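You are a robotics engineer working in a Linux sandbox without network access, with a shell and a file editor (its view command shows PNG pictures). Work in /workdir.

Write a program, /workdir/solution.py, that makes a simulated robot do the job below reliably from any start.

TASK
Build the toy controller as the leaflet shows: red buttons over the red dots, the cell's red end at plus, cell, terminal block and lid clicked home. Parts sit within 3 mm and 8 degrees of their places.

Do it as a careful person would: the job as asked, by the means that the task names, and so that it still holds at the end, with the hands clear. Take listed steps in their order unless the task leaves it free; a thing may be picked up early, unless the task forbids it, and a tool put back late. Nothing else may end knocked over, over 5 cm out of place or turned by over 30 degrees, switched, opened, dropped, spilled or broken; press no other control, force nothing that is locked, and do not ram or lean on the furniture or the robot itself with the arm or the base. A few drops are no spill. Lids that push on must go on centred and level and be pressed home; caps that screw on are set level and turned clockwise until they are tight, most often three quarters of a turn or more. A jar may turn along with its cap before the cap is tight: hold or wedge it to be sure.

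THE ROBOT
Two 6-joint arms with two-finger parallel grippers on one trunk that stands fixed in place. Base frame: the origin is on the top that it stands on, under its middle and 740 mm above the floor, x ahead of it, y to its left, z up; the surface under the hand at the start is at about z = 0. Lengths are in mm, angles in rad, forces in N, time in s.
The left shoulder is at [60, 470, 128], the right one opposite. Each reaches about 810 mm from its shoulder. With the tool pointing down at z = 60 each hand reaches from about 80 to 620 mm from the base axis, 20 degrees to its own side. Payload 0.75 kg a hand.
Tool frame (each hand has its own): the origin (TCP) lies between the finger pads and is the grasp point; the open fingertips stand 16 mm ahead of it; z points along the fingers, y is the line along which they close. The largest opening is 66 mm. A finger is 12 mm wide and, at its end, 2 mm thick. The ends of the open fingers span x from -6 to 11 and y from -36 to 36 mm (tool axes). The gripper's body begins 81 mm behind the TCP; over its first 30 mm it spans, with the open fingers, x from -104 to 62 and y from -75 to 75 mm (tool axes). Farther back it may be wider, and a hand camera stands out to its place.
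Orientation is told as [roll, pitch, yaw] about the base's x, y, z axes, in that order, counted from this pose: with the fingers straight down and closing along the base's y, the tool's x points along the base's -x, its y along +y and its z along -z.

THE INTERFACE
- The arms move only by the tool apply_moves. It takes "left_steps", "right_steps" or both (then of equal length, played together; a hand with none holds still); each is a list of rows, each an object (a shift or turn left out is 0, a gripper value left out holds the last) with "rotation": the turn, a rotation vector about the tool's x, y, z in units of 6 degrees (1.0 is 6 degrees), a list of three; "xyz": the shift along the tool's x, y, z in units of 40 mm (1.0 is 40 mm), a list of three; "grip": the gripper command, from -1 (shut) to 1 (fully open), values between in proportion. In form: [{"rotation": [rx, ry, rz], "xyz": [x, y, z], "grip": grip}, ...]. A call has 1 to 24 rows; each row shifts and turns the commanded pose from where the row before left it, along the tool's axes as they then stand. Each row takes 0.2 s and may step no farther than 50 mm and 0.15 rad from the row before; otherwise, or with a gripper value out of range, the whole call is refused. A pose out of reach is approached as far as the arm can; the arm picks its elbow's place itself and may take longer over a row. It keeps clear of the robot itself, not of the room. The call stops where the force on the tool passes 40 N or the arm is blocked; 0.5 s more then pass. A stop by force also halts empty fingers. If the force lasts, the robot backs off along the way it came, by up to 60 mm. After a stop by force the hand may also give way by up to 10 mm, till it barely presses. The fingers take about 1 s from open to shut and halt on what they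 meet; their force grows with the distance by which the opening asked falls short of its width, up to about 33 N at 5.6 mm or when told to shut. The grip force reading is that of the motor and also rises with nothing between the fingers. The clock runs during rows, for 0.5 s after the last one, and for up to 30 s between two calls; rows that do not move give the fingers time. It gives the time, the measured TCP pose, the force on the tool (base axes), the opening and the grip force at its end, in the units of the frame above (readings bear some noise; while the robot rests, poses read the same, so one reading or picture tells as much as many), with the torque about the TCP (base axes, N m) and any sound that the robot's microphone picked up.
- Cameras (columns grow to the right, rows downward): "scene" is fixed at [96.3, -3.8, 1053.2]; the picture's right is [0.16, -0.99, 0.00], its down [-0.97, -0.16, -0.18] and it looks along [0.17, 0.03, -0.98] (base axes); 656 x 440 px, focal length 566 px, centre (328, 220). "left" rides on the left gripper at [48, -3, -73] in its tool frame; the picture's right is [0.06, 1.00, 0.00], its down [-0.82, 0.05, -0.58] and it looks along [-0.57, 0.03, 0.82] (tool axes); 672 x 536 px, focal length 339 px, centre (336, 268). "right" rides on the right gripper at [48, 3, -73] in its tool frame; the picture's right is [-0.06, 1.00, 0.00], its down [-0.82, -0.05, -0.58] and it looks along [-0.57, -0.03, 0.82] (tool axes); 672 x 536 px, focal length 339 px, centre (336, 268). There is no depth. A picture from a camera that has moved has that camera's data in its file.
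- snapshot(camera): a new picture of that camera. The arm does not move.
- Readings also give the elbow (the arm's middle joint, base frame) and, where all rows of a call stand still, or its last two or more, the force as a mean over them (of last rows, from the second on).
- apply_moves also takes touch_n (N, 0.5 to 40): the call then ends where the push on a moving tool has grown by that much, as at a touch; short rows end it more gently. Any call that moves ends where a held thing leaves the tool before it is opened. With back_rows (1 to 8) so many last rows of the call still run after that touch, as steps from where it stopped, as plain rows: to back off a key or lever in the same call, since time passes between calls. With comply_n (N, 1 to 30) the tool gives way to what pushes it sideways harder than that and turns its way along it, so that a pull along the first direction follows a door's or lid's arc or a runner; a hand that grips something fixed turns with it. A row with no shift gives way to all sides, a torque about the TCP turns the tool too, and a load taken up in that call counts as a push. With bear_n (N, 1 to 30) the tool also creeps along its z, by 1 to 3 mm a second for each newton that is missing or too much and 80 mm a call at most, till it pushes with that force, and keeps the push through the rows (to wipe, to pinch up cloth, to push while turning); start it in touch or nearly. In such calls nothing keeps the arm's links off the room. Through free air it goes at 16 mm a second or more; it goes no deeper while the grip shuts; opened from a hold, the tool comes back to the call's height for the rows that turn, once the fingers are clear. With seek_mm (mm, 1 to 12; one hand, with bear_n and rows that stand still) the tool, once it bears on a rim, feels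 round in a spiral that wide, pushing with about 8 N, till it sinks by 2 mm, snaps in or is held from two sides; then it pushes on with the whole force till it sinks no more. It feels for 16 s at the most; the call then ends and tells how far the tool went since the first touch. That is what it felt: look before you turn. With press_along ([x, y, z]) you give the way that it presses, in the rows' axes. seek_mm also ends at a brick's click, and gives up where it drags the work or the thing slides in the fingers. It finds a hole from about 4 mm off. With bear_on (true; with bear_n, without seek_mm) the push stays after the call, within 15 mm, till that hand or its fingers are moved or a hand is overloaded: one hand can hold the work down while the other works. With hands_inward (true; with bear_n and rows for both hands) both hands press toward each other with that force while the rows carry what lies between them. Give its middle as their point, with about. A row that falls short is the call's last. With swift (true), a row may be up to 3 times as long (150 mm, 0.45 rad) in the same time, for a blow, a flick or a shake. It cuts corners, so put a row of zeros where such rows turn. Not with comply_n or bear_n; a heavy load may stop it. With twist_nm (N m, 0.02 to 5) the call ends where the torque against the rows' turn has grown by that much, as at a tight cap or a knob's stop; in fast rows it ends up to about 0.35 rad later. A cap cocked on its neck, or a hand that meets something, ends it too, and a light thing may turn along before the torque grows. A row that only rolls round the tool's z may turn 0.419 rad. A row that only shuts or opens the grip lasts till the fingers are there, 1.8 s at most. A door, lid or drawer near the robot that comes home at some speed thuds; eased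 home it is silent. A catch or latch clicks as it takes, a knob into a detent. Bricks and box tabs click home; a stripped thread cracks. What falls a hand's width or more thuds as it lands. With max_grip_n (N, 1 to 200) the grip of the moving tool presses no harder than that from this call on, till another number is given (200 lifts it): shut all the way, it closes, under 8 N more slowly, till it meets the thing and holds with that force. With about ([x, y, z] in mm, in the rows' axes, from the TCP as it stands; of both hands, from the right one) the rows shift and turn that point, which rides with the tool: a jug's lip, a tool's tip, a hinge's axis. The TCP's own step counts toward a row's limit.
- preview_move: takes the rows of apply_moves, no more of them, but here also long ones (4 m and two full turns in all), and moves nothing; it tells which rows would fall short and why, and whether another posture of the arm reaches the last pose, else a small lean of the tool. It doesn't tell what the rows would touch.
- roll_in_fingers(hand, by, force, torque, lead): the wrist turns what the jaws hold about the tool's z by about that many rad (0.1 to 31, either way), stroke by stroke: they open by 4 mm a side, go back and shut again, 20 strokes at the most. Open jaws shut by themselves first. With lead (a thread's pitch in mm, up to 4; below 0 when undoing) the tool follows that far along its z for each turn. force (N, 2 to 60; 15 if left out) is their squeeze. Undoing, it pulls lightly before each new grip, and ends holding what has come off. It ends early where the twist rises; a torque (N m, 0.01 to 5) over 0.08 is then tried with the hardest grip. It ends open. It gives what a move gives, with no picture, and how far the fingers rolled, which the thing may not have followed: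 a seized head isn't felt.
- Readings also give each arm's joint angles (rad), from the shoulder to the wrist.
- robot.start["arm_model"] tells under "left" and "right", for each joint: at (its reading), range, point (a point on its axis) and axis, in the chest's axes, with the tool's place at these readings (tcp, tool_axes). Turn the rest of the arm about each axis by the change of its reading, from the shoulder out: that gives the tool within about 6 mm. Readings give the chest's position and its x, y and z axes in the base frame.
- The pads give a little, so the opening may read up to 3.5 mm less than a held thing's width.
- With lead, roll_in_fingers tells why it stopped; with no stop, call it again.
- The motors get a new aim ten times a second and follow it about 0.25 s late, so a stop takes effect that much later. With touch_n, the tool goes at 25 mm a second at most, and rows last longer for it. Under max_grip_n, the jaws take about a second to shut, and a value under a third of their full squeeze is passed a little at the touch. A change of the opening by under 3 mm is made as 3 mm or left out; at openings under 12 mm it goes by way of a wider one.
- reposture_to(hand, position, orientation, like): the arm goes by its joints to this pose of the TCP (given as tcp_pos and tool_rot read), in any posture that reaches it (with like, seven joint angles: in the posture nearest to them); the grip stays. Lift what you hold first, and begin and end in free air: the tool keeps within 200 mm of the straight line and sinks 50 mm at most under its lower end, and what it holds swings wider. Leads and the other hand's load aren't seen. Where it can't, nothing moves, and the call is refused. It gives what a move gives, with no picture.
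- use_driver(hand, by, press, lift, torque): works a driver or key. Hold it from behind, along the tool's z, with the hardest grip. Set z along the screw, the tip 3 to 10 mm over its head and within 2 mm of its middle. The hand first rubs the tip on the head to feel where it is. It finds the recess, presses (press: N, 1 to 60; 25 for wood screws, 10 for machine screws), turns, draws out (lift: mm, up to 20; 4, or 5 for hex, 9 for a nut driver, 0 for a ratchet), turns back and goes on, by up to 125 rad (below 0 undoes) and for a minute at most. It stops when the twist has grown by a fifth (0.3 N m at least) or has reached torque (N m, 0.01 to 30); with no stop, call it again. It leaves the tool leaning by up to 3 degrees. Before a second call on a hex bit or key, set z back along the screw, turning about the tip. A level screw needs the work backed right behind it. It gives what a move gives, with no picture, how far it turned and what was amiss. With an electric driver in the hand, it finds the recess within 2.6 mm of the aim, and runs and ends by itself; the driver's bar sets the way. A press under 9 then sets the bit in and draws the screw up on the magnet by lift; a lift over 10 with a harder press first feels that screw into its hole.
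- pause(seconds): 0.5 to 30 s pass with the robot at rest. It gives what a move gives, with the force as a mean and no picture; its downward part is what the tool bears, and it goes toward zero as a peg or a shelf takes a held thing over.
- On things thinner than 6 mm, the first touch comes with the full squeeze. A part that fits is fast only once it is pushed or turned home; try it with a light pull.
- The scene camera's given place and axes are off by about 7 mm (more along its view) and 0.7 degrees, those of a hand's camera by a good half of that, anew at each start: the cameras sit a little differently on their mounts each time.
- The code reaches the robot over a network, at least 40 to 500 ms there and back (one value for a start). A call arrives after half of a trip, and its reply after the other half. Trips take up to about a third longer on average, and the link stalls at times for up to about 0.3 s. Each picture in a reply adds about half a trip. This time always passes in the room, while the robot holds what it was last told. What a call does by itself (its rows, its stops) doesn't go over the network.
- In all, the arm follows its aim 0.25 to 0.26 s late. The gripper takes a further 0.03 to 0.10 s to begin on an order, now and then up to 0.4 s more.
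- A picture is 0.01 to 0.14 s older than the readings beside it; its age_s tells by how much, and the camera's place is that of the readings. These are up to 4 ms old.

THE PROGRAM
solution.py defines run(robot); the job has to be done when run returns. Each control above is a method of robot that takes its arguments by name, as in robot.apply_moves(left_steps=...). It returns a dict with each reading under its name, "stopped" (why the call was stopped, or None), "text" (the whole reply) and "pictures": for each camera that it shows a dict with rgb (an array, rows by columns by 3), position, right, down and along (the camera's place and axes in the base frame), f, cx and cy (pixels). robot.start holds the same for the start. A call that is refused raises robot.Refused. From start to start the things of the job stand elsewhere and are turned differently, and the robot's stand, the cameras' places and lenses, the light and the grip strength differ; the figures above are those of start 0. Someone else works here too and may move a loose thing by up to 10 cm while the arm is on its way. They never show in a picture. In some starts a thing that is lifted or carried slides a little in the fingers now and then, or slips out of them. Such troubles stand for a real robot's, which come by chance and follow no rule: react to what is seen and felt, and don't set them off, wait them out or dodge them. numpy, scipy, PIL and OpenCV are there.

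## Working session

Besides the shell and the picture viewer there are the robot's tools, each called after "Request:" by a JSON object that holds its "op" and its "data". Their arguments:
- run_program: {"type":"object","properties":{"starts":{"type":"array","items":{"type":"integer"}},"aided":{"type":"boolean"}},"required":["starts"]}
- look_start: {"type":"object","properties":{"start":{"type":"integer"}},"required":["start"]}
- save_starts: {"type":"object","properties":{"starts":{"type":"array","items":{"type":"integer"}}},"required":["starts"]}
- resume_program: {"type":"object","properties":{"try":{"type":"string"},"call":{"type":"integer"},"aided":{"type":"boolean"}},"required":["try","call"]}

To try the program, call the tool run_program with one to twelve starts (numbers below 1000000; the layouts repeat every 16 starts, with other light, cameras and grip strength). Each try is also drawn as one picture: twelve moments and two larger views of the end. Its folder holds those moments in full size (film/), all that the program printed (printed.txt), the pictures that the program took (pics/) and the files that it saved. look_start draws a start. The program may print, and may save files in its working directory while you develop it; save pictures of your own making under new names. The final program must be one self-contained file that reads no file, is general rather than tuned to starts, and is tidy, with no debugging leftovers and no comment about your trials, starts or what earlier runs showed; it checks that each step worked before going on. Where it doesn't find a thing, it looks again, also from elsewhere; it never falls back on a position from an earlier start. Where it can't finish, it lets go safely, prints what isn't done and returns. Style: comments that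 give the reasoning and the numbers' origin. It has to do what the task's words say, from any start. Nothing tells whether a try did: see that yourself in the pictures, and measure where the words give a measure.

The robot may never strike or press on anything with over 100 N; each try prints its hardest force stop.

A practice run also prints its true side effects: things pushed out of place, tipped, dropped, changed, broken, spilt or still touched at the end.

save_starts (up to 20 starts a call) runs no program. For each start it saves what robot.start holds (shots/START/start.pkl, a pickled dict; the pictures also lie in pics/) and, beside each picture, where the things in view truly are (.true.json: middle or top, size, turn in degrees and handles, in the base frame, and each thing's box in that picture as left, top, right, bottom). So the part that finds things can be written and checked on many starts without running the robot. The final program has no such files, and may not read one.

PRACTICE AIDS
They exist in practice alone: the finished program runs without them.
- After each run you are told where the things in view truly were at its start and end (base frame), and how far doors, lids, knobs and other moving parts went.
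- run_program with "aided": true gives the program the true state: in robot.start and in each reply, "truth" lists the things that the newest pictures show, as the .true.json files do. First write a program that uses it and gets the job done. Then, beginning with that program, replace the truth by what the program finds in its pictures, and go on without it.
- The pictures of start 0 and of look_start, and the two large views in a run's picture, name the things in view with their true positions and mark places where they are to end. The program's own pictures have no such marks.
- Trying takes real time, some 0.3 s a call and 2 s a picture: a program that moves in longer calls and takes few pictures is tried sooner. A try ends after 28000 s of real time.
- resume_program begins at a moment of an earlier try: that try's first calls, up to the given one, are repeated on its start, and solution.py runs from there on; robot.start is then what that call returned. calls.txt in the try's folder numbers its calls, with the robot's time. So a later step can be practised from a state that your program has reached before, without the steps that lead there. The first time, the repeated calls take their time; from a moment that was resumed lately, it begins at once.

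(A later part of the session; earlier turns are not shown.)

```bash
cd /workdir; cat src/h_job.py | head -420
```

```text
# ----------------------------------------------------------------------------- the job

def nearest_way(kind, where, to):
    """Of the poses that look the same as `where`, the one most like `to`."""
    if kind is CELL:
        local = where[:3, :3].T @ to[:3, 2]
        return where @ pose(axes=rx(np.arctan2(-local[1], local[2])))
    ways = [where] + [where @ pose(axes=rz(np.pi))] * (kind in REVERSIBLE)
    return min(ways, key=lambda way: norm(difference(way, to)[3:]))


FINGERTIPS = pose([TIP_MIDDLE, 0, TIP])
SWITCH_TOP = Model(block("black", span(13.9), span(4.85), (5, 7.9)) + block("red", span(2.45, 7), span(2.2), (7, 10.5)))
BUTTON = np.array([7, 0, 10.5])
PRESSES = 3         # a part that hasn't clicked by then is taken out again, unless it is seen to be home
# Slides of a held part between the fingers, in the tool's axes: across the camera's line of sight, and along it.
SLIDES = np.array(list(itertools.product(np.arange(-16, 17) / 4, [0], np.arange(-12, 13) / 2))) @ ry(-26.6 * DEG).T
FIXED = 1e-4        # the doubt of what a fit must leave alone
# Five newtons more down and three round and round: enough to slide down a lead-in against the
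# joints' friction, and well short of the nine that drag the mat.
WIGGLE = [[0, 0, -2], [0, 0, -5]] + [rz(k * 45 * DEG) @ [3, 0, -5] for k in range(16)] + [[0, 0, -5]] * 2
# Newtons toward the contact and down: the cell's end finds its contact, then slides down along it.
CELL_PUSHES = (1.5, 0), (3, 0), (3, 0), (3, 0.5), (3, 2), (3, 3.5), (2, 4.5), (1.5, 4.5)


class Hold:
    """A part in the fingers: the plan that it was taken for, and its pose in the tool's frame."""

    def __init__(self, plan, in_hand):
        self.part, self.grasp, self.width, self.in_hand = plan.part, plan.grasp, plan.width, in_hand

    @property
    def pinch(self):
        """The middle of the fingers' hold, in the part's frame."""
        return apply(inverse(self.in_hand), [TIP_MIDDLE, 0, TIP - 3])


class Descent:
    """A way down to a pose that ends more exactly with each try.

    Friction makes small corrections erratic. So each try backs off and comes down with every
    joint going the same way as before; the arm then errs alike, and the error can be trimmed off.
    Joints that the way down hardly turns are swung into line at the top, clear of all neighbours.
    """

    def __init__(self, arm, tool, way_up=UP):
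        self.arm, self.aimed, self.trim, self.share = arm, None, np.zeros(6), 0.8
        self.back = arm.joints(shifted(tool, 16 * way_up)) - arm.joints(tool)
        self.swing = np.copysign(np.maximum(0.008 - abs(self.back), 0), self.back)

    def next_try(self, tool):
        goals = []
        if self.aimed is not None:
            self.trim, self.share = self.trim + self.share * (self.aimed - self.arm.q), 0.5
            goals = [self.arm.q + share * self.back for share in (0.6, 1)]
        self.aimed = self.arm.joints(tool)
        return (goals + [self.aimed + self.trim + self.back + share * self.swing for share in (1, 1, 0.4, 0)]
                + [self.aimed + self.trim + share * self.back for share in (0.7, 0.4, 0.2, 0.06, 0)])


class Job:
    def __init__(self, robot):
        self.link, self.scene = Link(robot), Scene()
        self.arms = [Arm(self.link, side) for side in SHOULDER]
        self.working = None
        self.lid = LID_SEAT

    # ------------------------------------------------------------------------- getting about

    def parking(self, arm):
        """Out of the other arm's way, high over its own end of the table."""
        s = np.sign(SHOULDER[arm.side][1])
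        return solve_joints(arm.side, pose([300, 400 * s, 150], rz(-0.28 * s) @ FINGERS_DOWN))

    def park(self):
        if self.working:
            self.travel(self.working, self.working.calibration.tool(self.parking(self.working)))
            self.working = None

    def move(self, arm, goals, opening=None, **options):
        why = arm.follow(goals, opening, **options)
        if arm.held and arm.opening < arm.held.width / 3:
            raise Trouble(f"the {arm.held.part.kind.name} has left the fingers")
        if why:
            raise Trouble(f"the {arm.side} arm stopped: {why}")

    def slide(self, arm, goal, mm=8, opening=None):
        self.move(arm, arm.straight(arm.tool, goal, mm), opening)

    def lower(self, arm, goal, mm, free=True):
        """The last bit of a way down, in short rows."""
        self.move(arm, arm.straight(arm.tool, goal, mm), onward=True, free=free)

    def travel(self, arm, goal, opening=None):
        """Turns the joints evenly to the goal, lifting the hand wherever it would pass too low."""
        if self.working not in (None, arm):
            self.park()
        self.working = arm
        start, end = arm.q, arm.joints(goal)
        n = int(max(abs(end - start).max() / 0.12, norm((goal - arm.tool)[:3, 3]) / 38)) + 1
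        path = np.array([arm.calibration.tool(start + (end - start) * k / n) for k in range(n + 1)])
        room = Room(self.scene.heights(), 8)
        clear = room.clearance(path, max(arm.opening, opening or 0), 0)
        if arm.held:
            clear = np.minimum(clear, room.over(path, apply(arm.held.in_hand, arm.held.part.kind.edges), room.for_fingers))
        # A short hop needs no more room than it has at its ends.
        lifts = np.clip((20 if n > 2 else min(20, clear[0], clear[-1])) - clear, 0, 150)
        lifts = np.max([np.r_[lifts[1:], 0], lifts, np.r_[0, lifts[:-1]]], 0)
        lifts = (lifts - 12 * abs(np.arange(n + 1) - np.arange(n + 1)[:, None])).max(1)
        poses = [raised(T, lift) for T, lift in zip(path[:-1], lifts)][int(lifts[0] < 2):]
        poses += [raised(goal, lift) for lift in np.arange(lifts[-1], 2, -12)]
        goals = [q + min(0, spare_lean(arm, q)) * np.array([0, -1, 1, 0, 0, 0])
                 for q in map(arm.calibration.joints, poses) if np.isfinite(q).all()]
        goals = [np.clip(q, JOINT_LOW - 0.1, JOINT_HIGH + 0.03) for q in goals]
        # The last row is short, so that the soft arm doesn't swing past its goal.
        self.move(arm, goals + [end + 0.2 * (([start] + goals)[-1] - end), end], opening)

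    # ------------------------------------------------------------------------- looking

    def viewpoint(self, arm, point, distance, sight):
        """A tool pose from which the camera sees the point, clear of the fingers, and its cost."""
        room, options = Room(self.scene.heights(), 8), []
        axes = np.array([rz(k * 15 * DEG) @ ry(pitch * DEG) @ FINGERS_DOWN for k in range(24) for pitch in range(-45, 46, 15)])
        for share, row in itertools.product((1, 0.8, 1.2), (140, 60, 210)):
            line = axes @ arm.calibration.eye[:3, :3] @ unit(rays([(CENTRE[0], row)])[0])
            tools = np.tile(np.eye(4), (len(axes), 1, 1))
            tools[:, :3, :3], tools[:, :3, 3] = axes, point - share * distance * line - axes @ arm.calibration.eye[:3, 3]
            turning = np.nan_to_num(abs(arm.calibration.rough_joints(tools) - arm.q).max(1))
            cost = strain(arm, tools) + 0.4 * turning + 2 * abs(share - 1) + abs(row - 140) / 200
            cost += (4 if distance > 200 else 20) * (1 - line @ sight)
            cost[room.clearance(tools, WIDE_OPEN, 0) < 25] = np.inf
            options.append((cost.min(), tools[cost.argmin()]))
        return min(options, key=lambda option: option[0])

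    def look_at(self, arms, point, distance, sight=-UP, focus=None):
        options = [(*self.viewpoint(arm, np.array(point, float), distance, sight), arm) for arm in arms]
        cost, tool, arm = min(options, key=lambda option: option[0] + (option[2] is not self.working))
        if np.isfinite(cost):
            self.travel(arm, tool, WIDE_OPEN)
            view = arm.look()
            if view.doubt < 4:
                self.scene.update(view, focus)
                return view
        return None

    def get_bearings(self, arm):
        """Looks at the housing from all round till the arm knows where it stands."""
        s = -np.sign(SHOULDER[arm.side][1])
        for k in range(12):
            with contextlib.suppress(*MISHAPS):
                self.look_at([arm], [s * (20 + 50 * (k % 2)), 20 * (k % 3) - 10 * (k // 3), 15], 250 - 12 * (k // 2))
            if len(arm.calibration.sightings) >= 2:
                self.scene.base = arm.calibration.base
                return
        raise Trouble(f"the {arm.side} hand's camera doesn't find the housing")

    def survey(self, arm, round_=0, till=None):
        """Looks over this arm's half of the table; each round does so from other places."""
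        s = -np.sign(SHOULDER[arm.side][1])
        shift = rz(2.4 * round_) @ [40.0 * min(round_, 1), 0, 0]
        for x, y in ((150, -80), (320, -70), (330, 60), (180, 50), (310, 180), (170, 190), (20, 170), (20, -70)):
            if not (till and self.scene.loose(till)):
                with contextlib.suppress(*MISHAPS):     # one look less does no harm
                    self.look_at([arm], np.array([s * x, y, 15]) + shift, 250 - 20 * (round_ % 3), rot(shift / 150) @ -UP)

    def search(self, kind, round_):
        """Looks for a part of this kind: first round where one went missing, then everywhere."""
        spots = [spot for missed, spot in self.scene.missed if missed is kind][-2:]
        self.scene.missed = [entry for entry in self.scene.missed if entry[0] is not kind]
        for spot, k in itertools.product(spots[::-1], range(4)):
            if not self.scene.loose(kind):
                self.look_at(self.arms, spot * [1, 1, 0] + rz(2.1 * k) @ [60 * (k > 0), 0, 15], 230)
        for arm in self.arms[::-1 if kind is PAD else 1]:
            self.survey(arm, round_, kind)

    # ------------------------------------------------------------------------- taking and putting

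    def choose(self, places):
        kind = places[0].kind
        rooms = {part: Room(self.scene.heights(part)) for part in self.scene.loose(kind)}
        for part, room in rooms.items():
            if part.on_the_work:        # it has fallen there or sits askew, and is cleared before it is hemmed in
                plan = plan_carry(part, places, self.arms, room, True)
                if np.isfinite(plan.cost) or part.wanted_sight() is not None:
                    return plan
        plans = [plan_carry(part, places, self.arms, room, False) for part, room in rooms.items()]
        for plan in plans:
            plan.cost += 2 * max(0, 0.8 - plan.part.merit) + 0.3 * (plan.arm is not self.working)
        if min(plan.cost for plan in plans) > 2.8:
            def handiness(part):
                taking = grasp_costs(kind, [part.where], self.arms, rooms[part], 0.3)[0] + part.grudge(self.arms)
                return taking.min() + 2 * (part.where[2, 2] < 0.7) + 2 * max(0, 0.8 - part.merit) - 2 * part.on_its_way
            for part in sorted(rooms, key=handiness):
                plans.append(plan_carry(part, places, self.arms, rooms[part], True))
                if np.isfinite(plans[-1].cost):
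                    break
        return min(plans, key=lambda plan: (plan.cost, plan.part.inspections))

    def approach(self, plan):
        """Hovers over the part and looks. Gives the tool's pose for the grasp, or None if the part isn't as thought."""
        arm, old = plan.arm, plan.part
        old.failures.append((arm, old.where @ plan.tool))       # struck out once the part has been set down well
        self.travel(arm, raised(old.where @ plan.tool, HOVER), plan.width + 2 * GAP + 8)
        self.scene.update(arm.look(), old)
        for part in self.scene.loose(old.kind):
            where = nearest_way(old.kind, part.where, old.where)
            change = difference(where, old.where)
            if part is not old and norm(change[:3]) < 9 and norm(change[3:]) < 12 * DEG:
                part.where, plan.part = where, part
                tool = where @ plan.tool
                if Room(self.scene.heights(part)).clearance(tool[None], plan.width, plan.gap)[0] > -1.5:
                    return tool
        return None

    def take(self, plan, tool):
        arm, part = plan.arm, plan.part
        # The fingers come in along the faces that they are to hold.
        way_in = UP - tool[:3, 1] * tool[2, 1]
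        over = shifted(tool, 12 * way_in)
        descent = Descent(arm, over, way_in)
        for k in range(4):
            self.move(arm, descent.next_try(over), None if k else plan.width + 2 * plan.gap, free=False)
            miss = (arm.tool @ FINGERTIPS - over @ FINGERTIPS)[:3, 3]
            note("over", k, miss)
            if norm(miss * [1, 1, 0.5]) < 1.0 + 0.15 * k:
                break
        self.lower(arm, tool, 3.1)
        miss = (arm.tool @ FINGERTIPS - tool @ FINGERTIPS)[:3, 3]
        note("take", part.kind.name, miss)
        if 1.2 < miss[2] < 4:
            self.lower(arm, raised(arm.tool, -miss[2]), 1)
        elif miss[2] >= 4:
            raise Trouble(f"the fingers don't get down beside the {part.kind.name}")
        arm.grip(0)
        note("opening", arm.opening, plan.width, arm.reply[f"{arm.side}_grasp_force"])
        where = self.see_grasped(plan, tool) if plan.width - 4.5 < arm.opening < plan.width + 2 else None
        if where is None:
            arm.grip(max(arm.opening, plan.width) + 2 * plan.gap)
            raise Trouble(f"the fingers don't hold the {part.kind.name} as they should")
        self.scene.parts.remove(part)
        arm.held = Hold(plan, inverse(arm.tool) @ where)
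        self.slide(arm, shifted(arm.tool, 24 * way_in), 8)

    def see_grasped(self, plan, tool):
        """The pose of a part that has just been gripped, or None if it doesn't look as it should.

        The jaws have centred the part and squared it to their faces, and it still rests on the
        ground. That leaves its shift along the faces, which a single picture tells well.
        """
        arm, part, view = plan.arm, plan.part, plan.arm.look()
        y = arm.tool[:3, 1]
        where = nudged(part.where, np.r_[y * ((arm.tool @ inverse(plan.tool) - part.where)[:3, 3] @ y),
                                         np.cross(tool[:3, 1], y)])
        along = unit(np.cross(y, UP))
        # A small part is fitted sharply from the start: blurred, it runs together with its shadow.
        doubt, softens = [1] + [FIXED] * 5, (1, 1, 0, 0, 0)
        if part.kind is LID:
            doubt, softens = [2, 1, FIXED, FIXED, FIXED, 0.03], (4, 3, 2, 2, 1, 1, 0, 0)
        found = fit(part.kind.model, where, [view], doubt, softens, np.c_[along, np.cross(UP, along), UP])
        self.scene.weigh(view)
        note("at grasp", difference(inverse(arm.tool) @ found, inverse(plan.tool)) * [1, 1, 1, 57, 57, 57], (found - where)[:3, 3] @ along, merit_of(part.kind, found, view), misfit(part.kind.model, found, view))
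        return found if merit_of(part.kind, found, view) > 0.3 else None

    def see_held(self, arm, view):
        """The held part's pose. It is changed only if the picture shows that the part has slid or turned."""
        kind, expected = arm.held.part.kind, arm.tool @ arm.held.in_hand
        if kind in (LID, CELL):
            # The wide lid shows its whole pose in one picture, and the long cell its tilt.
            doubt = [2, 0.5, 2, 0.02, 0.1, 0.05] if kind is LID else [FIXED, 0.3, 2, FIXED, 0.1, FIXED]
            where = fit_about(kind.model.faces, arm.held.pinch, expected, [view], doubt, (4, 3, 2, 2, 1, 1, 1, 0, 0),
                              arm.tool[:3, :3])
            change = difference(inverse(arm.tool) @ where, arm.held.in_hand)
            gain = misfit(kind.model, expected, view) - misfit(kind.model, where, view)
            # A cell that hangs free can only slide out of the fingers, not up into them.
            plain = kind is LID or gain > 0.06 and (change[2] > 1.2 or norm(change[3:]) > 3 * DEG)
        else:
            shifts = SLIDES @ arm.tool[:3, :3].T
            match = edge_match(kind.model, expected, view, shifts)
            best = np.argmax(match - 0.002 * norm(shifts) ** 2)
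            gain = match[best] - match[norm(shifts) < 0.8].max()
            where, plain = shifted(expected, shifts[best]), gain > 0.04      # a smaller gain may come from shadows
        note("held", difference(inverse(arm.tool) @ where, arm.held.in_hand) * [1, 1, 1, 57, 57, 57], gain, plain)
        if plain:
            arm.held.in_hand = inverse(arm.tool) @ where
        return arm.tool @ arm.held.in_hand

    def let_go(self, arm, where, place=None):
        """Opens the fingers on a part that now lies at `where`, and lifts them clear."""
        part, width, arm.held = arm.held.part, arm.held.width, None
        part.where, part.place, part.views, part.inspections, part.presses = where, place, [], 0, 0
        self.scene.parts.append(part)
        arm.grip(width + 2 * GAP)
        self.slide(arm, raised(arm.tool, HOVER), 12)

    def put_down(self, arm, where):
        part = arm.held.part
        self.travel(arm, raised(where, 22) @ inverse(arm.held.in_hand))
        self.see_held(arm, arm.look())
        goal = where @ inverse(arm.held.in_hand)
        self.slide(arm, raised(goal, 7), 8)
        self.lower(arm, raised(goal, -0.5), 2.6, free=False)
        note("put down", (arm.tool @ arm.held.in_hand - where)[:3, 3])
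        part.on_its_way = True
        self.let_go(arm, where)
        self.scene.update(arm.look(), part)

    def set_aside(self, arm):
        """Puts the held part on a free spot, or else back where it was taken."""
        part, room = arm.held.part, Room(self.scene.heights())
        stops, extra = stops_for(part, room)
        costs = grasp_costs(part.kind, stops, [arm], room, 0.3)[:, 0, arm.held.grasp] + extra
        self.put_down(arm, stops[costs.argmin()] if np.isfinite(costs).any() else part.where)

    # ------------------------------------------------------------------------- fitting

    def seat_in_view(self, place, view, where):
        """Where the view shows the place's seat to be, going by the walls round it. Its part is at `where`."""
        on_lid = place.kind is PAD
        model, frame, seen = (LID.model, LID_SEAT, self.lid) if on_lid else (HOUSING, np.eye(4), np.eye(4))
        middle = place.seat[:3, 3] * [1, 1, 0] + UP * (0 if on_lid else POCKET_TOP)
        near = [face for face in model.faces if norm(face[0].mean(0) - middle) < 48 or place.kind is LID]
        hiding = [(part.kind.model, part.where) for part in self.scene.parts if part.place and (part.kind is PAD) == on_lid]
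        found = fit_about(near, middle, seen, [view.without((place.kind.model, where), *hiding)],
                          [0.7, 0.7, FIXED, FIXED, FIXED, 0.002], (2, 1, 1, 0))
        note("fixture", difference(found @ pose(middle), seen @ pose(middle))[:2], view.doubt)
        return nearest_way(place.kind, found @ inverse(frame) @ place.seat, where)

    def sight_held(self, arm, place, in_the_open=True):
        """Takes a picture and gives the poses of the held part and of its seat."""
        view = arm.look()
        where = self.see_held(arm, view) if in_the_open or place.kind in (LID, CELL) else arm.tool @ arm.held.in_hand
        return where, self.seat_in_view(place, view, where)

    def line_up(self, arm, place, over, lean=0.0):
        """Brings the part to `over` from its seat, leaning about its y. Gives how high it then is over the seat."""
        edges = place.kind.edges
        foot = edges[edges[:, 2] < edges[:, 2].min() + 0.3]
        _, seat = self.sight_held(arm, place)
        tool = shifted(seat @ pose(axes=ry(lean)), over) @ inverse(arm.held.in_hand)
        descent = Descent(arm, tool)
        for k in range(6):
            self.move(arm, descent.next_try(tool), free=False)
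            where, seat = self.sight_held(arm, place)
            wanted = shifted(seat @ pose(axes=ry(lean)), over)
            gaps = apply(where, foot) - apply(wanted, foot)
            note("align", k, difference(where, wanted) * [1, 1, 1, 57, 57, 57], abs(gaps[:, :2]).max())
            if abs(gaps[:, :2]).max() < 0.5 + 0.1 * k and np.ptp(gaps[:, 2]) < 1.5:
                break
            if gaps[:, 2].min() > 5 and k > 0:
                raise Trouble(f"something is in the way of the {place.kind.name}")
            tool = wanted @ inverse(arm.held.in_hand)
        return (where - seat)[2, 3]

    def set_in(self, arm, place):
        """Lowers the held part into its place, and gives the seat's pose.

        What is least sure is the part's shift along the fingers' faces, so later tries aim to either side.
        """
        clicks = self.link.clicks
        for aside in (0, 0, 1.2, -1.2):
            height = self.line_up(arm, place, aside * unit(np.cross(arm.tool[:3, 1], UP)) + (place.depth + 2.5) * UP)
            self.lower(arm, raised(arm.tool, place.short - height - 0.7 * (place.kind is not PAD)), 2, free=False)
            for wiggled in (False, True):
                where, seat = self.sight_held(arm, place, in_the_open=False)
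                error = difference(where, seat)
                note("down", wiggled, error * [1, 1, 1, 57, 57, 57], arm.reply[f"{arm.side}_ft_force"], self.link.clicks - clicks)
                enough = max(place.short + 1.5, place.depth / 2 + 0.3 if wiggled else place.depth / 3)
                if self.link.clicks > clicks or error[2] < enough and norm(error[3:]) < 5 * DEG:
                    return seat
                if not wiggled:
                    arm.bear(where[:3, 3], WIGGLE)
            self.slide(arm, raised(arm.tool, place.depth + 18 - error[2]), 6)
        raise Trouble(f"the {place.kind.name} doesn't go into its place")

    def set_in_cell(self, arm, place):
        """As set_in, for the cell. It has half a millimetre of play and wedges if an end lands on a contact.

        So it goes in as by hand: the held end first, pushed against its contact, which frees the other end.
        """
        end = np.sign(arm.held.pinch[0])
        for _ in range(3):
            height = self.line_up(arm, place, [-end, 0, place.depth + 2.5], end * 4 * DEG)
            self.lower(arm, raised(arm.tool, place.depth - 3.3 - height), 2, free=False)
            pinch = apply(arm.tool @ arm.held.in_hand, arm.held.pinch)
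            arm.bear(pinch, [[end * along, 0, -down] for along, down in CELL_PUSHES])
            where, seat = self.sight_held(arm, place)
            error = difference(where, seat)
            note("down", end, error * [1, 1, 1, 57, 57, 57], (arm.tool @ FINGERTIPS)[:3, 3])
            if error[2] < 7.5 and norm(error[3:]) < 7 * DEG:        # both ends are below the contacts' lead-ins
                self.lower(arm, raised(seat, place.short) @ inverse(where) @ arm.tool, 1.5, free=False)
                arm.bear(pinch, [-force * UP for force in (2, 4, 6, 6, 6)])
                return seat
            self.slide(arm, raised(arm.tool, place.depth + 18 - error[2]), 6)
        raise Trouble("the cell doesn't go into its holder")

    def push_home(self, arm, point, clicks):
        """Pushes down harder and harder till a click is heard. The parts take 8 to 15 N."""
        for force in (10, 16, 22, 28):
            if self.link.clicks == clicks:
                arm.bear(point, [-share * force * UP for share in (0.3, 0.6, 0.8, 1, 1, 1)])
                note("push", force, (arm.tool @ FINGERTIPS)[:3, 3], self.link.clicks - clicks)

    def insert(self, plan):
        arm, part, place = plan.arm, plan.part, plan.place
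        high = max(place.depth + 18, WALL_TOP + 6 - place.seat[2, 3] - part.kind.edges[:, 2].min())
        self.travel(arm, raised(plan.goal, high - place.short) @ inverse(arm.held.in_hand))
        clicks, seat = self.link.clicks, raised(plan.goal, -place.short)
        try:
            seat = self.set_in_cell(arm, place) if part.kind is CELL else self.set_in(arm, place)
            if place.clicks and not place.short:
                self.push_home(arm, seat[:3, 3], clicks)
        except Trouble:
            if self.link.clicks == clicks:      # what has clicked is never pulled at: the housing would come along
                raise
        part.clicked = self.link.clicks > clicks
        self.let_go(arm, seat, place)

    def press(self, part):
```

```bash
cd /workdir; sed -n 420,600p src/h_job.py
```

```text
    def press(self, part):
        """Presses on the part's top with the shut fingers till it clicks."""
        # A cell that lies aslant is pressed toward its high end; anywhere else would wedge it tighter.
        slant = part.where[2, 0] / DEG * (part.kind is CELL)
        top = apply(part.where, [np.sign(slant) * np.clip(3 * (abs(slant) - 2), 0, 17), 0, 0])
        top += UP * part.kind.model.points[:, 2].max()
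        note("press", slant, top)
        # The tips' long side lies across the part, where it can't slip off a round back.
        tools = np.array([pose(top, rz(s * QUARTER) @ FINGERS_DOWN) @ inverse(FINGERTIPS) for s in (-1, 1)])
        costs = [strain(arm, tools) + 0.3 * (arm is not self.working) for arm in self.arms]
        a, k = np.unravel_index(np.argmin(costs), (2, 2))
        arm, tool, clicks = self.arms[a], tools[k], self.link.clicks
        part.presses += 1
        self.travel(arm, raised(tool, 22), 0)
        arm.look()
        self.slide(arm, raised(tool, 10), 6)
        self.lower(arm, tool, 3, free=False)
        self.push_home(arm, top, clicks)
        part.clicked = self.link.clicks > clicks
        self.slide(arm, raised(arm.tool, HOVER), 12)

    def see_fitted(self, part, place, views, others):
        """The poses of a fitted part and of its seat, and how well the views bear the part out."""
        seats = [self.seat_in_view(place, view, part.where) for view in views]
        seat, views = seats[-1], [view.without(*others) for view in views]
        if part.kind is not PAD:        # its cap hides its collar; other seats show well enough to true up each view
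            for view, seen in zip(views, seats):
                view.camera = seat @ inverse(seen) @ view.camera
        # A switch's dark sides hardly show among its neighbours; its top tells how high it stands.
        model, doubt = (SWITCH_TOP, [2, 2, 3] + [FIXED] * 3) if part.kind is SWITCH else (part.kind.model, [1, 1, 2, 0.1, 0.1, 0.05])
        if part.kind is PAD:        # its small cap shows a lean poorly, and its collar allows little
            doubt = [1, 1, 2, 0.02, 0.02, 0.05]
        # A fit on blurred pictures reaches farther, but glare may draw it off; so a sharp one is tried as well.
        fits = [fit(model, seat, views, doubt, softens) for softens in ((1, 1, 0, 0), (4, 3, 2, 2, 1, 1, 0))]
        where = min(fits, key=lambda where: sum(misfit(model, where, view) for view in views))
        self.scene.parts.remove(part)
        for view in views:
            self.scene.weigh(view)
        self.scene.parts.append(part)
        merit = np.mean([merit_of(part.kind, where, view) for view in views])
        if part.kind is SWITCH and not any(view.shows_colour("red", apply(where, BUTTON)) for view in views):
            merit = 0
        return where, seat, merit

    def sits_right(self, part, views, neighbours):
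        place, part.place = part.place, None
        part.where, seat, merit = self.see_fitted(part, place, views, [(other.kind.model, other.where) for other in neighbours])
        part.place, error = place, difference(nearest_way(part.kind, part.where, seat), seat)
        note("RESULT", place.name, error * [1, 1, 1, 57, 57, 57], merit, part.clicked)
        # The task allows 3 mm and 8 degrees. A part caught on a lead-in stands 2 mm high or more;
        # one that has yet to click may do so, as long as it lies level.
        high, askew = 2.5 if part.kind is PAD else 1.7, 8 * DEG
        if place.clicks and part.presses < PRESSES:
            high, askew = place.depth / 2 + 1, 14 * DEG
        return merit > 0.4 and (part.clicked or norm(error[:2]) < 2.8 and -2.5 < error[2] < high and norm(error[3:]) < askew)

    def inspect(self, step):
        """Looks at a step's parts from two sides. One that doesn't sit right, nor from two more, counts as loose again."""
        parts = doubted = [part for part in self.scene.parts if part.place in step]
        for sights in ((-0.35, -0.4, -1), (0.35, 0.1, -1)), ((-0.4, 0.15, -1), (0.3, -0.45, -1)):
            if doubted:
                middle = np.mean([part.place.seat[:3, 3] for part in doubted], 0)
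                views = [self.look_at(self.arms, middle, 190 if step[0].kind is LID else 150, unit(np.array(sight)))
                         for sight in sights]
                if None in views:
                    raise Trouble("the work can't be looked at")
                doubted = [part for part in doubted
                           if not self.sits_right(part, views, [other for other in parts if other is not part])]
        for part in parts:
            if part in doubted:
                part.place = None
            elif part.kind is LID:
                self.lid = nearest_way(LID, part.where, LID_SEAT)
        return not doubted

    # ------------------------------------------------------------------------- the whole

    def recover(self, troubles):
        """After trouble: lifts the hand clear, puts down what it still holds, and looks at the spot."""
        arm = self.working
        if arm is None:
            return
        spot = (arm.tool @ FINGERTIPS)[:3, 3]
        if arm.held and arm.opening < arm.held.width / 3:
            self.scene.missed.append((arm.held.part.kind, spot))
            arm.held = None
        if spot[2] < 80:
            with contextlib.suppress(Trouble):
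                self.slide(arm, raised(arm.tool, 40), 10)
        if troubles > 1:
            arm.jump(self.parking(arm))
        if arm.held:
            self.set_aside(arm)
        self.look_at(self.arms, spot * [1, 1, 0] + 15 * UP, 210)

    def advance(self, places, attempt):
        """Does the next thing toward filling one of these places."""
        kind = places[0].kind
        if not self.scene.loose(kind):
            return self.search(kind, attempt + 1)
        plan = self.choose(places)
        part, sight = plan.part, plan.part.wanted_sight()
        note("PLAN", kind.name, part.where[:3, 3], part.where[2, :3], part.merit, plan.arm.side, plan.place and plan.place.name, plan.cost, sight, plan.arm.reply["t"], plan.width, np.arccos(-(plan.goal @ plan.tool)[2, 2]) * 57)
        if sight is not None or not np.isfinite(plan.cost):
            part.inspections += 1
            return self.look_at(self.arms, part.where[:3, 3], 160, -UP if sight is None else sight, part)
        tool = self.approach(plan)
        if tool is not None:
            self.take(plan, tool)
            if plan.place:
                self.insert(plan)
            else:
                plan.part.failures.clear()
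                self.put_down(plan.arm, plan.goal)

    def open_places(self, step):
        return [place for place in step if not any(part.place is place for part in self.scene.parts)]

    def do_step(self, step):
        """Works at one step of the leaflet till it is seen to be done, or the tries are used up."""
        troubles = 0
        for attempt in range(10 * len(step) + 12):
            try:
                if troubles:
                    self.recover(troubles)
                troubles = 0
                if self.open_places(step):
                    self.advance(self.open_places(step), attempt)
                elif self.inspect(step):
                    unheard = [part for part in self.scene.parts
                               if part.place in step and part.place.clicks and not part.clicked and part.presses < PRESSES]
                    if not unheard:
                        return True
                    self.press(unheard[0])
            except MISHAPS as trouble:
                note("TROUBLE", trouble)
                troubles += 1
        return False

    def work(self):
        for arm in self.arms:
            arm.find_fingertips([self.link.start["pictures"][arm.side]["rgb"]])
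            arm.jump(self.parking(arm))
        for arm in self.arms[::-1]:
            self.get_bearings(arm)
            self.survey(arm)
        note("found", [sum(p.kind is kind for p in self.scene.parts) for kind in (CELL, TERMINAL, SWITCH, LID, PAD)])
        for step in STEPS:
            if not self.do_step(step):
                return

    def withdraw(self):
        """Puts down what is still held and takes the hands clear of the work."""
        for troubles in range(3):
            with contextlib.suppress(*MISHAPS):
                if troubles or any(arm.held for arm in self.arms):
                    self.recover(troubles)
                return self.park()

    def undone(self):
        """The places that are empty, or whose parts haven't been heard to click."""
        done = [part.place for part in self.scene.parts if part.place and (part.clicked or not part.place.clicks)]
        return list(dict.fromkeys(place.name for step in STEPS for place in step if place not in done))


def run(robot):
    job = Job(robot)
    try:
        job.work()
    except MISHAPS as trouble:
        print(f"Stopped: {trouble}.")
    job.withdraw()
    undone = job.undone()
    print("Not done: " + ", ".join(undone) + "." if undone else "The controller is built.")
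```

```bash
cd /workdir; cat src/e_scene.py
```

```text
# ----------------------------------------------------------------------------- the kinds of part

def edge_points(faces, spacing):
    points = []
    for corners, _, _ in faces:
        for a, b in zip(corners, np.roll(corners, 1, 0)):
            points += list(np.linspace(a, b, int(norm(b - a) / spacing) + 2))
    points = np.array(points)
    return points[np.unique((points / spacing * 2).round(), axis=0, return_index=True)[1]]


QUARTER = np.pi / 2
ON_ANY_FACE = [np.eye(3), rx(QUARTER), rx(-QUARTER), ry(QUARTER), ry(-QUARTER), rx(np.pi)]


class Kind:
    """A kind of part: its shape, the weight of each colour in finding it, the ways it may lie."""

    def __init__(self, name, faces, colours, rests, unseen=()):
        self.name, self.model, self.colours, self.rests = name, Model(faces), colours, rests
        self.colour = next(iter(colours))
        self.solid = faces + list(unseen)
        self.edges = edge_points(self.solid, 5)
        self.radius = norm(self.model.points).max()
        self.weights = np.array([[weight * (material == colour) for colour, weight in colours.items()]
                                 for material in self.model.materials], np.float32)
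        self.resting = np.array([rz(yaw) @ rest for rest in rests for yaw in np.arange(24) * 15 * DEG])


SWITCH = Kind("switch", switch_faces(), {"black": 1, "red": 3}, ON_ANY_FACE[:5] + [rx(np.pi) @ ry(-8 * DEG)])
TERMINAL = Kind("terminal block", terminal_faces(), {"green": 1, "steel": 1.5}, ON_ANY_FACE)
# A pad may also rest on an edge of its cap and the end of its stem.
PAD = Kind("key pad", pad_faces(), {"wood": 1},
           [np.eye(3), rx(QUARTER), ry(QUARTER), rx(np.pi), rx(69 * DEG), ry(63 * DEG)])
LID_HEIGHT = 8.5        # plate and lip
CELL = Kind("cell", cell_faces(), {"blue": 1, "red": 1}, [np.eye(3)])
LID = Kind("lid", lid_faces(), {"wood": 1}, [np.eye(3)], block(None, span(102), span(48), (-LID_HEIGHT, 0)))
REVERSIBLE = (TERMINAL, PAD, LID)        # these are the same when turned end for end
COLLARS = DOTS * [1, 1, 0] + 2 * UP
STAND = Model(stand_faces())
PAD_IN_STAND = pose([0, 0, MAT_TOP + 16])
FULL_STAND = Model(stand_faces() + moved(pad_faces(), PAD_IN_STAND))
# For a part that leans on something: every direction of its z, about 22 degrees apart, and every turn.
TUMBLED = np.array([rz(2.4 * k) @ ry(np.arccos(1 - (k + 0.5) / 40)) @ rz(turn)
                    for k in range(80) for turn in np.arange(16) * 22.5 * DEG])


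class Part:
    def __init__(self, kind, where, views=(), merit=1.0):
        self.kind, self.where, self.views, self.merit = kind, where, list(views), merit
        self.place = None       # the place where it is fitted, once it is
        self.on_its_way = False
        self.failures = []      # (arm, tool pose) of each attempt on it that failed
        self.inspections = 0
        self.clicked, self.presses = False, 0

    @property
    def on_the_work(self):
        return (abs(self.where[:2, 3]) < [102, 48]).all()

    def best_views(self, *more):
        """Up to three of its views: the nearest, then those that add most by their direction."""
        views = self.views + list(more)
        lines = np.array([view.camera[:3, 3] for view in views]).reshape(-1, 3) - self.where[:3, 3]
        novelty, chosen = np.ones(len(views)), []
        for _ in range(min(3, len(views))):
            k = np.argmax(novelty / norm(lines))
            chosen.append(views[k])
            novelty = np.minimum(novelty, norm(unit(lines) - unit(lines[k])))
        return chosen

    def wanted_sight(self):
        """A direction in which the part should yet be seen before its pose is trusted, or None."""
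        if self.kind is LID or self.inspections >= 3:
            return None
        lines = np.array([view.camera[:3, 3] for view in self.views]).reshape(-1, 3) - self.where[:3, 3]
        top = self.where[:3, 2]
        # Only its screws tell which way up the terminal block lies, so its top or foot must be seen from near by.
        if self.kind is TERMINAL and not (abs(lines @ top) / norm(lines) ** 2 > 0.5 / 210).any():
            return -unit(top * np.sign(top[2] + 0.3) * (-1) ** self.inspections * [1, 1, 0] + UP)
        if len(lines) < 2 or self.merit < 0.7:
            sights = np.array([rz(k + 0.4 * self.inspections) @ [0.57, 0, -0.82] for k in range(6)])
            return sights[np.argmin((-unit(lines) @ sights.T).max(0, initial=-1))]
        return None

    def grudge(self, arms):
        """cost[arm, grasp] for being like a grasp that has failed on this part."""
        tools = self.where @ GRASPS[self.kind].tools
        cost = np.full((len(arms), len(tools)), 0.5 * len(self.failures))
        for arm, tool in self.failures:
            cost[arms.index(arm)] += 0.6 * (norm(tools[:, :3, :3] - tool[:3, :3], (1, 2)) < 0.4)
        return cost


# ----------------------------------------------------------------------------- heights

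# The table stands in a corner: the walls are 680 mm or more to the left of the housing, and 450 behind it.
SIDE_WALL = 680
MAP_LOW, MAP_SIZE = np.array([-660, -380]), np.array([1320, 840])      # 1 mm a cell


def stamp(heights, faces, where=np.eye(4)):
    for corners, normal, _ in moved(faces, where):
        if normal[2] > 0.05:
            cells = np.round((corners[:, :2] - MAP_LOW) * 16).astype(np.int32)
            low, high = np.maximum(cells.min(0) // 16 - 1, 0), cells.max(0) // 16 + 3
            patch = heights[low[1]:high[1], low[0]:high[0]]
            if patch.size:
                face = cv2.fillConvexPoly(np.zeros_like(patch), cells - 16 * low, float(corners[:, 2].max()), shift=4)
                np.maximum(patch, face, out=patch)
    return heights


def height_at(heights, points):
    x, y = (np.clip((points[..., k] + (0.5 - MAP_LOW[k])).astype(np.int32), 0, MAP_SIZE[k] - 1) for k in (0, 1))
    return heights[y, x]


def widen(heights, by):
    return cv2.dilate(heights, cv2.getStructuringElement(cv2.MORPH_ELLIPSE, (2 * by + 1,) * 2))


COARSE_MAP = np.dstack([*np.meshgrid(*(np.arange(1, n, 3) + low for low, n in zip(MAP_LOW, MAP_SIZE))),
                        np.zeros(MAP_SIZE[::-1] // 3)])
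LEAFLET_X = np.array([-90, 395])
GROUND = stamp(np.zeros(MAP_SIZE[::-1], np.float32),
               FIXTURES.faces + WALLS.faces + block(None, span(102), span(48), (MAT_TOP, FLOOR)))


# ----------------------------------------------------------------------------- finding parts

PITCH = 1.1     # mm a pixel of the templates
NEUTRAL = 127   # evidence is kept in bytes; this value speaks neither for a part nor against it


def template(kind, where, camera, window, scale):
    """Weights that reward the part's colours within its outline and its main colour's absence round it."""
    shades = render(kind.model, inverse(camera) @ where, window, scale)[0]
    weights = kind.weights[shades]
    weights[grow(shades, 2) & (shades == 0), 0] = -0.4
    return weights


def patch_round(kind, view, point, radius):
    """The view's evidence for this kind round a point, with the window and scale that it is cut at."""
    scale = apply(inverse(view.camera), point)[2] / FOCAL / PITCH
    half = int(1.25 * radius / PITCH) + 3
    middle = project(view.camera, point)
    to_picture = np.c_[np.eye(2) / scale, middle - (half - 0.5) / scale - 0.5]
    patch = cv2.warpAffine(view.evidence[kind], to_picture, (2 * half, 2 * half),
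                           flags=cv2.INTER_LINEAR | cv2.WARP_INVERSE_MAP, borderValue=(NEUTRAL,) * 4)
    patch = patch.reshape(2 * half, 2 * half, -1).astype(np.float32) / NEUTRAL - 1
    return patch, (*(middle - half / scale), *(middle + half / scale)), scale


def agreement(kind, where, view):
    """The evidence that the view gives for this pose, and the most that it could give."""
    patch, window, scale = patch_round(kind, view, where[:3, 3], kind.radius)
    weights = template(kind, where, view.camera, window, scale)
    return (weights * patch).sum(), abs(weights * patch).sum() + 1


def merit_of(kind, where, view):
    return np.divide(*agreement(kind, where, view))


def misfit(model, where, view, painting="painted"):
    """How unlike the picture the model's painting is (or the bare background, painted in its stead)."""
    shown = imitate(model, where, view, 0.5)
    if shown is None:
        return 2.0
    return np.log(((shown["real"] - shown[painting]) ** 2).sum(-1)[shown["used"]] / 200 + 1).mean()


def guesses(kind, seed, views, rotations, ground, most):
    """The best poses near the seed, of all in which the part, so turned, touches the ground."""
    shifts = np.array(list(itertools.product(np.arange(-12, 13) * 1.3, np.arange(-12, 13) * 1.3, [0])))
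    places = np.empty((len(rotations), len(shifts), 3), np.float32)
    for k, axes in enumerate(rotations):
        outline = (kind.edges @ axes.T).astype(np.float32)
        places[k] = seed + shifts
        places[k, :, 2] = (height_at(ground, places[k, :, None] + outline) - outline[:, 2]).max(1)
    scores = np.zeros(places.shape[:2])
    for view in views:
        _, window, scale = patch_round(kind, view, seed, kind.radius)
        templates = np.array([template(kind, pose(seed, axes), view.camera, window, scale) for axes in rotations])
        patch = patch_round(kind, view, seed, kind.radius + 20)[0]
        slid = np.lib.stride_tricks.sliding_window_view(patch, templates.shape[1:])[:, :, 0]
        maps = np.tensordot(templates, slid, ((1, 2, 3), (2, 3, 4)))
        cells = (project(view.camera, places) - project(view.camera, seed)) * scale + len(slid) // 2
        u, v = np.moveaxis(np.clip(cells.round().astype(int), 0, len(slid) - 1), -1, 0)
        scores += maps[np.arange(len(rotations))[:, None], v, u]
    found = []
    for k in np.argsort(-scores.max(1))[:12 * most]:
        if all(norm(rotvec(rotations[k] @ other[:3, :3].T)) > 0.5 for other in found):
            found.append(pose(places[k, scores[k].argmax()], rotations[k]))
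    return found[:most]


def examine(kind, seed, views, ground):
    """The part that explains these views best round the seed."""
    def judged(where, handicap):
        evidence, most = np.sum([agreement(kind, where, view) for view in views], 0)
        unlike = np.mean([misfit(kind.model, where, view) for view in views])
        return evidence * np.exp(-0.5 * unlike) * handicap, Part(kind, where, views, evidence / most)

    softens = (2, 2, 1.5, 1, 1, 0)
    results = [judged(fit(kind.model, guess, views, [3, 3, 0.05, 0.002, 0.002, 0.2], softens), 1)
               for guess in guesses(kind, seed, views, kind.resting, ground, 4)]
    best = max(results, key=lambda result: result[0])[1]
    uneven = np.ptp(height_at(ground, apply(best.where, 1.4 * kind.edges))) > 2
    if best.merit < (0.9 if uneven else 0.65) and len(views) > 1:
        results += [judged(fit(kind.model, guess, views, [3, 3, 3, 0.2, 0.2, 0.2], (2,) + softens), 0.94)
                    for guess in guesses(kind, best.where[:3, 3], views[:2], TUMBLED[::1 + 15 * (kind is CELL)], ground, 6)]
    return max(results, key=lambda result: result[0])[1]


def blobs(mask, camera, height):
    """Middles and areas (mm2) of a mask's patches, taken to lie at this height."""
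    _, _, stats, middles = cv2.connectedComponentsWithStats(mask.astype(np.uint8))
    points = on_plane(camera, middles[1:] + 0.5, height)
    return points, stats[1:, cv2.CC_STAT_AREA] * (apply(inverse(camera), points)[:, 2] / FOCAL) ** 2


def seeds_in(mask, camera, ground):
    """Where parts may lie: just over the ground behind the thickest point of each patch of the mask.

    A patch's middle would not do, since a dark part runs together with the shadow along the mat's edge.
    """
    mask = cv2.morphologyEx(mask.view(np.uint8), cv2.MORPH_OPEN, np.ones((4, 4)))
    count, labels, stats, _ = cv2.connectedComponentsWithStats(mask)
    thickness = blur(mask.astype(np.float32), 5 * FOCAL / max(camera[2, 3], 100))
    seeds = []
    for k in np.nonzero(stats[1:, cv2.CC_STAT_AREA] > 40)[0] + 1:
        pixel = np.unravel_index(np.argmax(thickness * (labels == k)), mask.shape)[::-1]
        line = on_plane(camera, [pixel], np.arange(60, 4, -1.0)[:, None])
        point = line[np.argmax(line[:, 2] <= height_at(ground, line) + 7)]
        if 70 < stats[k, cv2.CC_STAT_AREA] * (apply(inverse(camera), point)[2] / FOCAL) ** 2 < 3000:
            seeds.append(point)
    return seeds


class Scene:
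    """What is known of the table: the parts, and how high things stand on it."""

    def __init__(self):
        self.parts = []
        self.missed = []        # (kind, spot) where a part was last known before it went missing
        self.base = NOMINAL_BASE
        self.cloth_votes, self.leaflet_feet = np.zeros((2, *COARSE_MAP.shape[:2])), []

    def note_surroundings(self, view):
        """Off the mat stand a leaflet (white) and cloths (orange, yellow); both are to be kept clear of."""
        seen = view.shows(COARSE_MAP) & (norm(COARSE_MAP - view.camera[:3, 3]) < 420)
        u, v = project(view.camera, COARSE_MAP[seen]).astype(int).T
        self.cloth_votes[:, seen] += [view.likeness["cloth"][v, u] > 0, view.likeness["cloth"][v, u] <= 0]
        white = np.zeros(seen.shape, np.uint8)
        white[seen] = (view.likeness["white"][v, u] > 0) & (COARSE_MAP[seen, 1] > MAT_Y[1] + 8)
        first = white.argmax(0)
        # A column's first white cell is the leaflet's foot only if the bare table before it is seen.
        columns = np.nonzero(white.any(0) & seen[first - 3, np.arange(len(first))])[0]
        self.leaflet_feet += [y for x, y, _ in COARSE_MAP[first[columns], columns] if y < 300 and x < LEAFLET_X[1]]

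    def far_edge(self, x):
        """Where the open table ends. Till the leaflet is seen, it may stand right behind the mat."""
        if not LEAFLET_X[0] < x < LEAFLET_X[1]:
            return MAT_Y[1] + 90
        return np.percentile(self.leaflet_feet, 25) - 7 if len(self.leaflet_feet) > 30 else MAT_Y[1] + 15

    def surroundings(self):
        cloth = cv2.morphologyEx((self.cloth_votes[0] > 3 * self.cloth_votes[1]).view(np.uint8), cv2.MORPH_CLOSE, np.ones((7, 7)))
        cloth = cv2.resize(cloth, MAP_SIZE.tolist(), interpolation=cv2.INTER_NEAREST)
        heights = np.clip(1.5 * (cv2.distanceTransform(cloth, cv2.DIST_L2, 3) - 3), 0, 60)
        # The leaflet is an A3 sheet that leans back by 30 degrees.
        sheet = np.clip(1.75 * (np.arange(MAP_SIZE[1]) + MAP_LOW[1] - self.far_edge(0)), 0, 270)
        behind = slice(*(LEAFLET_X - MAP_LOW[0]))
        heights[:, behind] = np.maximum(heights[:, behind], sheet[:, None])
        heights[:, 0] = heights[-20:] = 600       # the room's walls
        # The camera's post and the arms' feet, with the berth that the robot itself gives them.
        for middle, radius, height in [(np.zeros(3), 50, 400)] + [(shoulder, *size) for shoulder in SHOULDER.values()
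                                                                  for size in ((118, 95), (70, 140))]:
            cv2.circle(heights, (apply(self.base, middle)[:2] - MAP_LOW).astype(int).tolist(), radius, height, -1)
        return heights

    def heights(self, but=None):
        heights = np.maximum(GROUND, self.surroundings())
        for part in self.parts:
            if part is not but:
                stamp(heights, part.kind.solid, part.where)
        return heights

    def loose(self, kind):
        return [part for part in self.parts if part.kind is kind and part.place is None]

    def ground(self):
        heights = GROUND.copy()
        for part in self.parts:
            if part.place is not None or part.kind is LID:
                stamp(heights, part.kind.solid, part.where)
        return heights

    def weigh(self, view):
        """Gives the view its evidence for each kind; what is fixed or fitted speaks for no loose part."""
        materials = np.array(FIXTURES.materials)
        explained = {colour: (materials == colour)[view.fixtures[0]] for colour in view.likeness}
        view.evidence = {}
        for kind in (LID, CELL, TERMINAL, SWITCH, PAD):
            evidence = np.dstack([np.minimum(view.likeness[colour], ~grow(explained[colour], 2)) * view.usable
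                                  for colour in kind.colours])
            view.evidence[kind] = np.round(NEUTRAL * (evidence + 1)).astype(np.uint8)
            if kind is LID:
                for part in self.parts:
                    if part.place is not None or part.kind is LID:
                        for colour in part.kind.colours:
                            explained[colour] |= silhouette(part.kind.model, part.where, view.camera)

    def find_lid(self, view, focus):
        """The lid is see-through; it is found by the pattern of its eight collars."""
        for lid in self.loose(LID):
            seen = view.shows(apply(lid.where, COLLARS)).sum() * (norm((lid.where - view.camera)[:3, 3]) < 330)
            if seen < 5 and lid is not focus:
                return
            self.parts.remove(lid)
            where = fit(LID.model, lid.where, [view], [3, 3, 1, 0.01, 0.01, 0.05], (3, 2, 2, 1, 1, 0))
            if merit_of(LID, where, view) > 0.4:
                self.parts.append(Part(LID, where, [view]))
                self.parts[-1].failures = lid.failures
                return
            self.missed.append((LID, lid.where[:3, 3]))
        points, areas = blobs(view.likeness["wood"] * view.usable > 0, view.camera, MAT_TOP + LID_HEIGHT + 1)
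        points = points[(areas > 40) & (areas < 230) & (points[:, 1] < 290) & (norm(points - view.camera[:3, 3]) < 380)]
        best = 4.3, None
        for yaw in np.arange(-60, 60) * 1.5 * DEG:
            middles = (points[:, None] - COLLARS @ rz(yaw).T).reshape(-1, 3)
            votes = np.exp(-(norm(middles[:, None] - middles) / 4) ** 4).sum(1)
            if len(votes) and votes.max() > best[0]:
                best = votes.max(), pose([*middles[votes.argmax(), :2], MAT_TOP + LID_HEIGHT], rz(yaw))
        if best[1] is not None:
            where = fit(LID.model, best[1], [view], [3, 3, 0.3, 0.003, 0.003, 0.05])
            if merit_of(LID, where, view) > 0.4:
                self.parts.append(Part(LID, where, [view]))

    def update(self, view, focus=None):
        """Checks the known parts against a new view and looks for others; `focus` is examined afresh."""
        self.weigh(view)
        if not any(part.kind is LID and part.place is not None for part in self.parts):
            self.find_lid(view, focus)
            self.weigh(view)
        self.note_surroundings(view)
        ground = self.ground()
        for kind in (CELL, TERMINAL, SWITCH, PAD):
            self.update_kind(kind, view, ground, focus)
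        del view.likeness       # views are kept, and this is most of their bulk

    def update_kind(self, kind, view, ground, focus):
        def plain(where):
            return norm(where[:3, 3] - view.camera[:3, 3]) < 330 and view.shows(apply(where, kind.edges)).mean() > 0.85

        def in_reach(point):
            return plain(pose(point + 10 * UP)) or any(norm((old.where[:3, 3] - point)[:2]) < 15 for old in earlier)

        def add(part):
            for old in self.loose(kind) + earlier:
                if norm((old.where - part.where)[:2, 3]) < 9:
                    part.failures, part.on_its_way, part.inspections = old.failures, old.on_its_way, old.inspections
                    if old in self.parts:
                        self.parts.remove(old)
            self.parts.append(part)

        earlier = []
        for part in self.loose(kind):
            if plain(part.where) or part is focus and view.shows(apply(part.where, kind.edges)).mean() > 0.5:
                if merit_of(kind, part.where, view) < 0.7 or part is focus:
                    self.parts.remove(part)
                    earlier.append(part)
                else:
                    part.views = part.best_views(view)
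        if kind is PAD:
            for stand in STANDS:
                if plain(stand @ PAD_IN_STAND) and misfit(FULL_STAND, stand, view) < 0.7 * misfit(STAND, stand, view):
                    add(Part(PAD, stand @ PAD_IN_STAND, [view]))
        left = (view.evidence[kind][..., :1 + (kind is not TERMINAL)] > NEUTRAL).any(-1)
        for part in self.loose(kind):
            left &= ~grow(silhouette(kind.model, part.where, view.camera), 4)
        tried = []
        while True:
            seeds = [old.where[:3, 3] for old in earlier]
            seeds += [point for point in seeds_in(left, view.camera, ground)
                      if abs(point[0]) < 425 and -190 < point[1] < self.far_edge(point[0]) and in_reach(point)]
            seeds = [point for point in seeds if all(norm(point - other) > 3 for other in tried)]
            if not seeds:
                break
            tried.append(seeds[0])
            nearby = [old for old in earlier if norm((old.where[:3, 3] - seeds[0])[:2]) < 22]
            found = []
            for views in [[view] + old.best_views() for old in nearby if old.views][:1] + [[view]]:
                part = examine(kind, seeds[0], views, ground)
                now = merit_of(kind, part.where, view)
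                stands_out = misfit(kind.model, part.where, view, "background") - misfit(kind.model, part.where, view)
                if part.merit > 0.5 and stands_out > 0.3:
                    found.append((now + 0.2 * (len(views) > 1), part))
                    if now > 0.6:       # or else it may have been moved since the older views
                        break
            if found:
                add(max(found, key=lambda entry: entry[0])[1])
                left &= ~grow(silhouette(kind.model, self.parts[-1].where, view.camera), 4)
        self.missed += [(kind, old.where[:3, 3]) for old in earlier
                        if all(norm((old.where - part.where)[:2, 3]) > 22 for part in self.loose(kind))]
```

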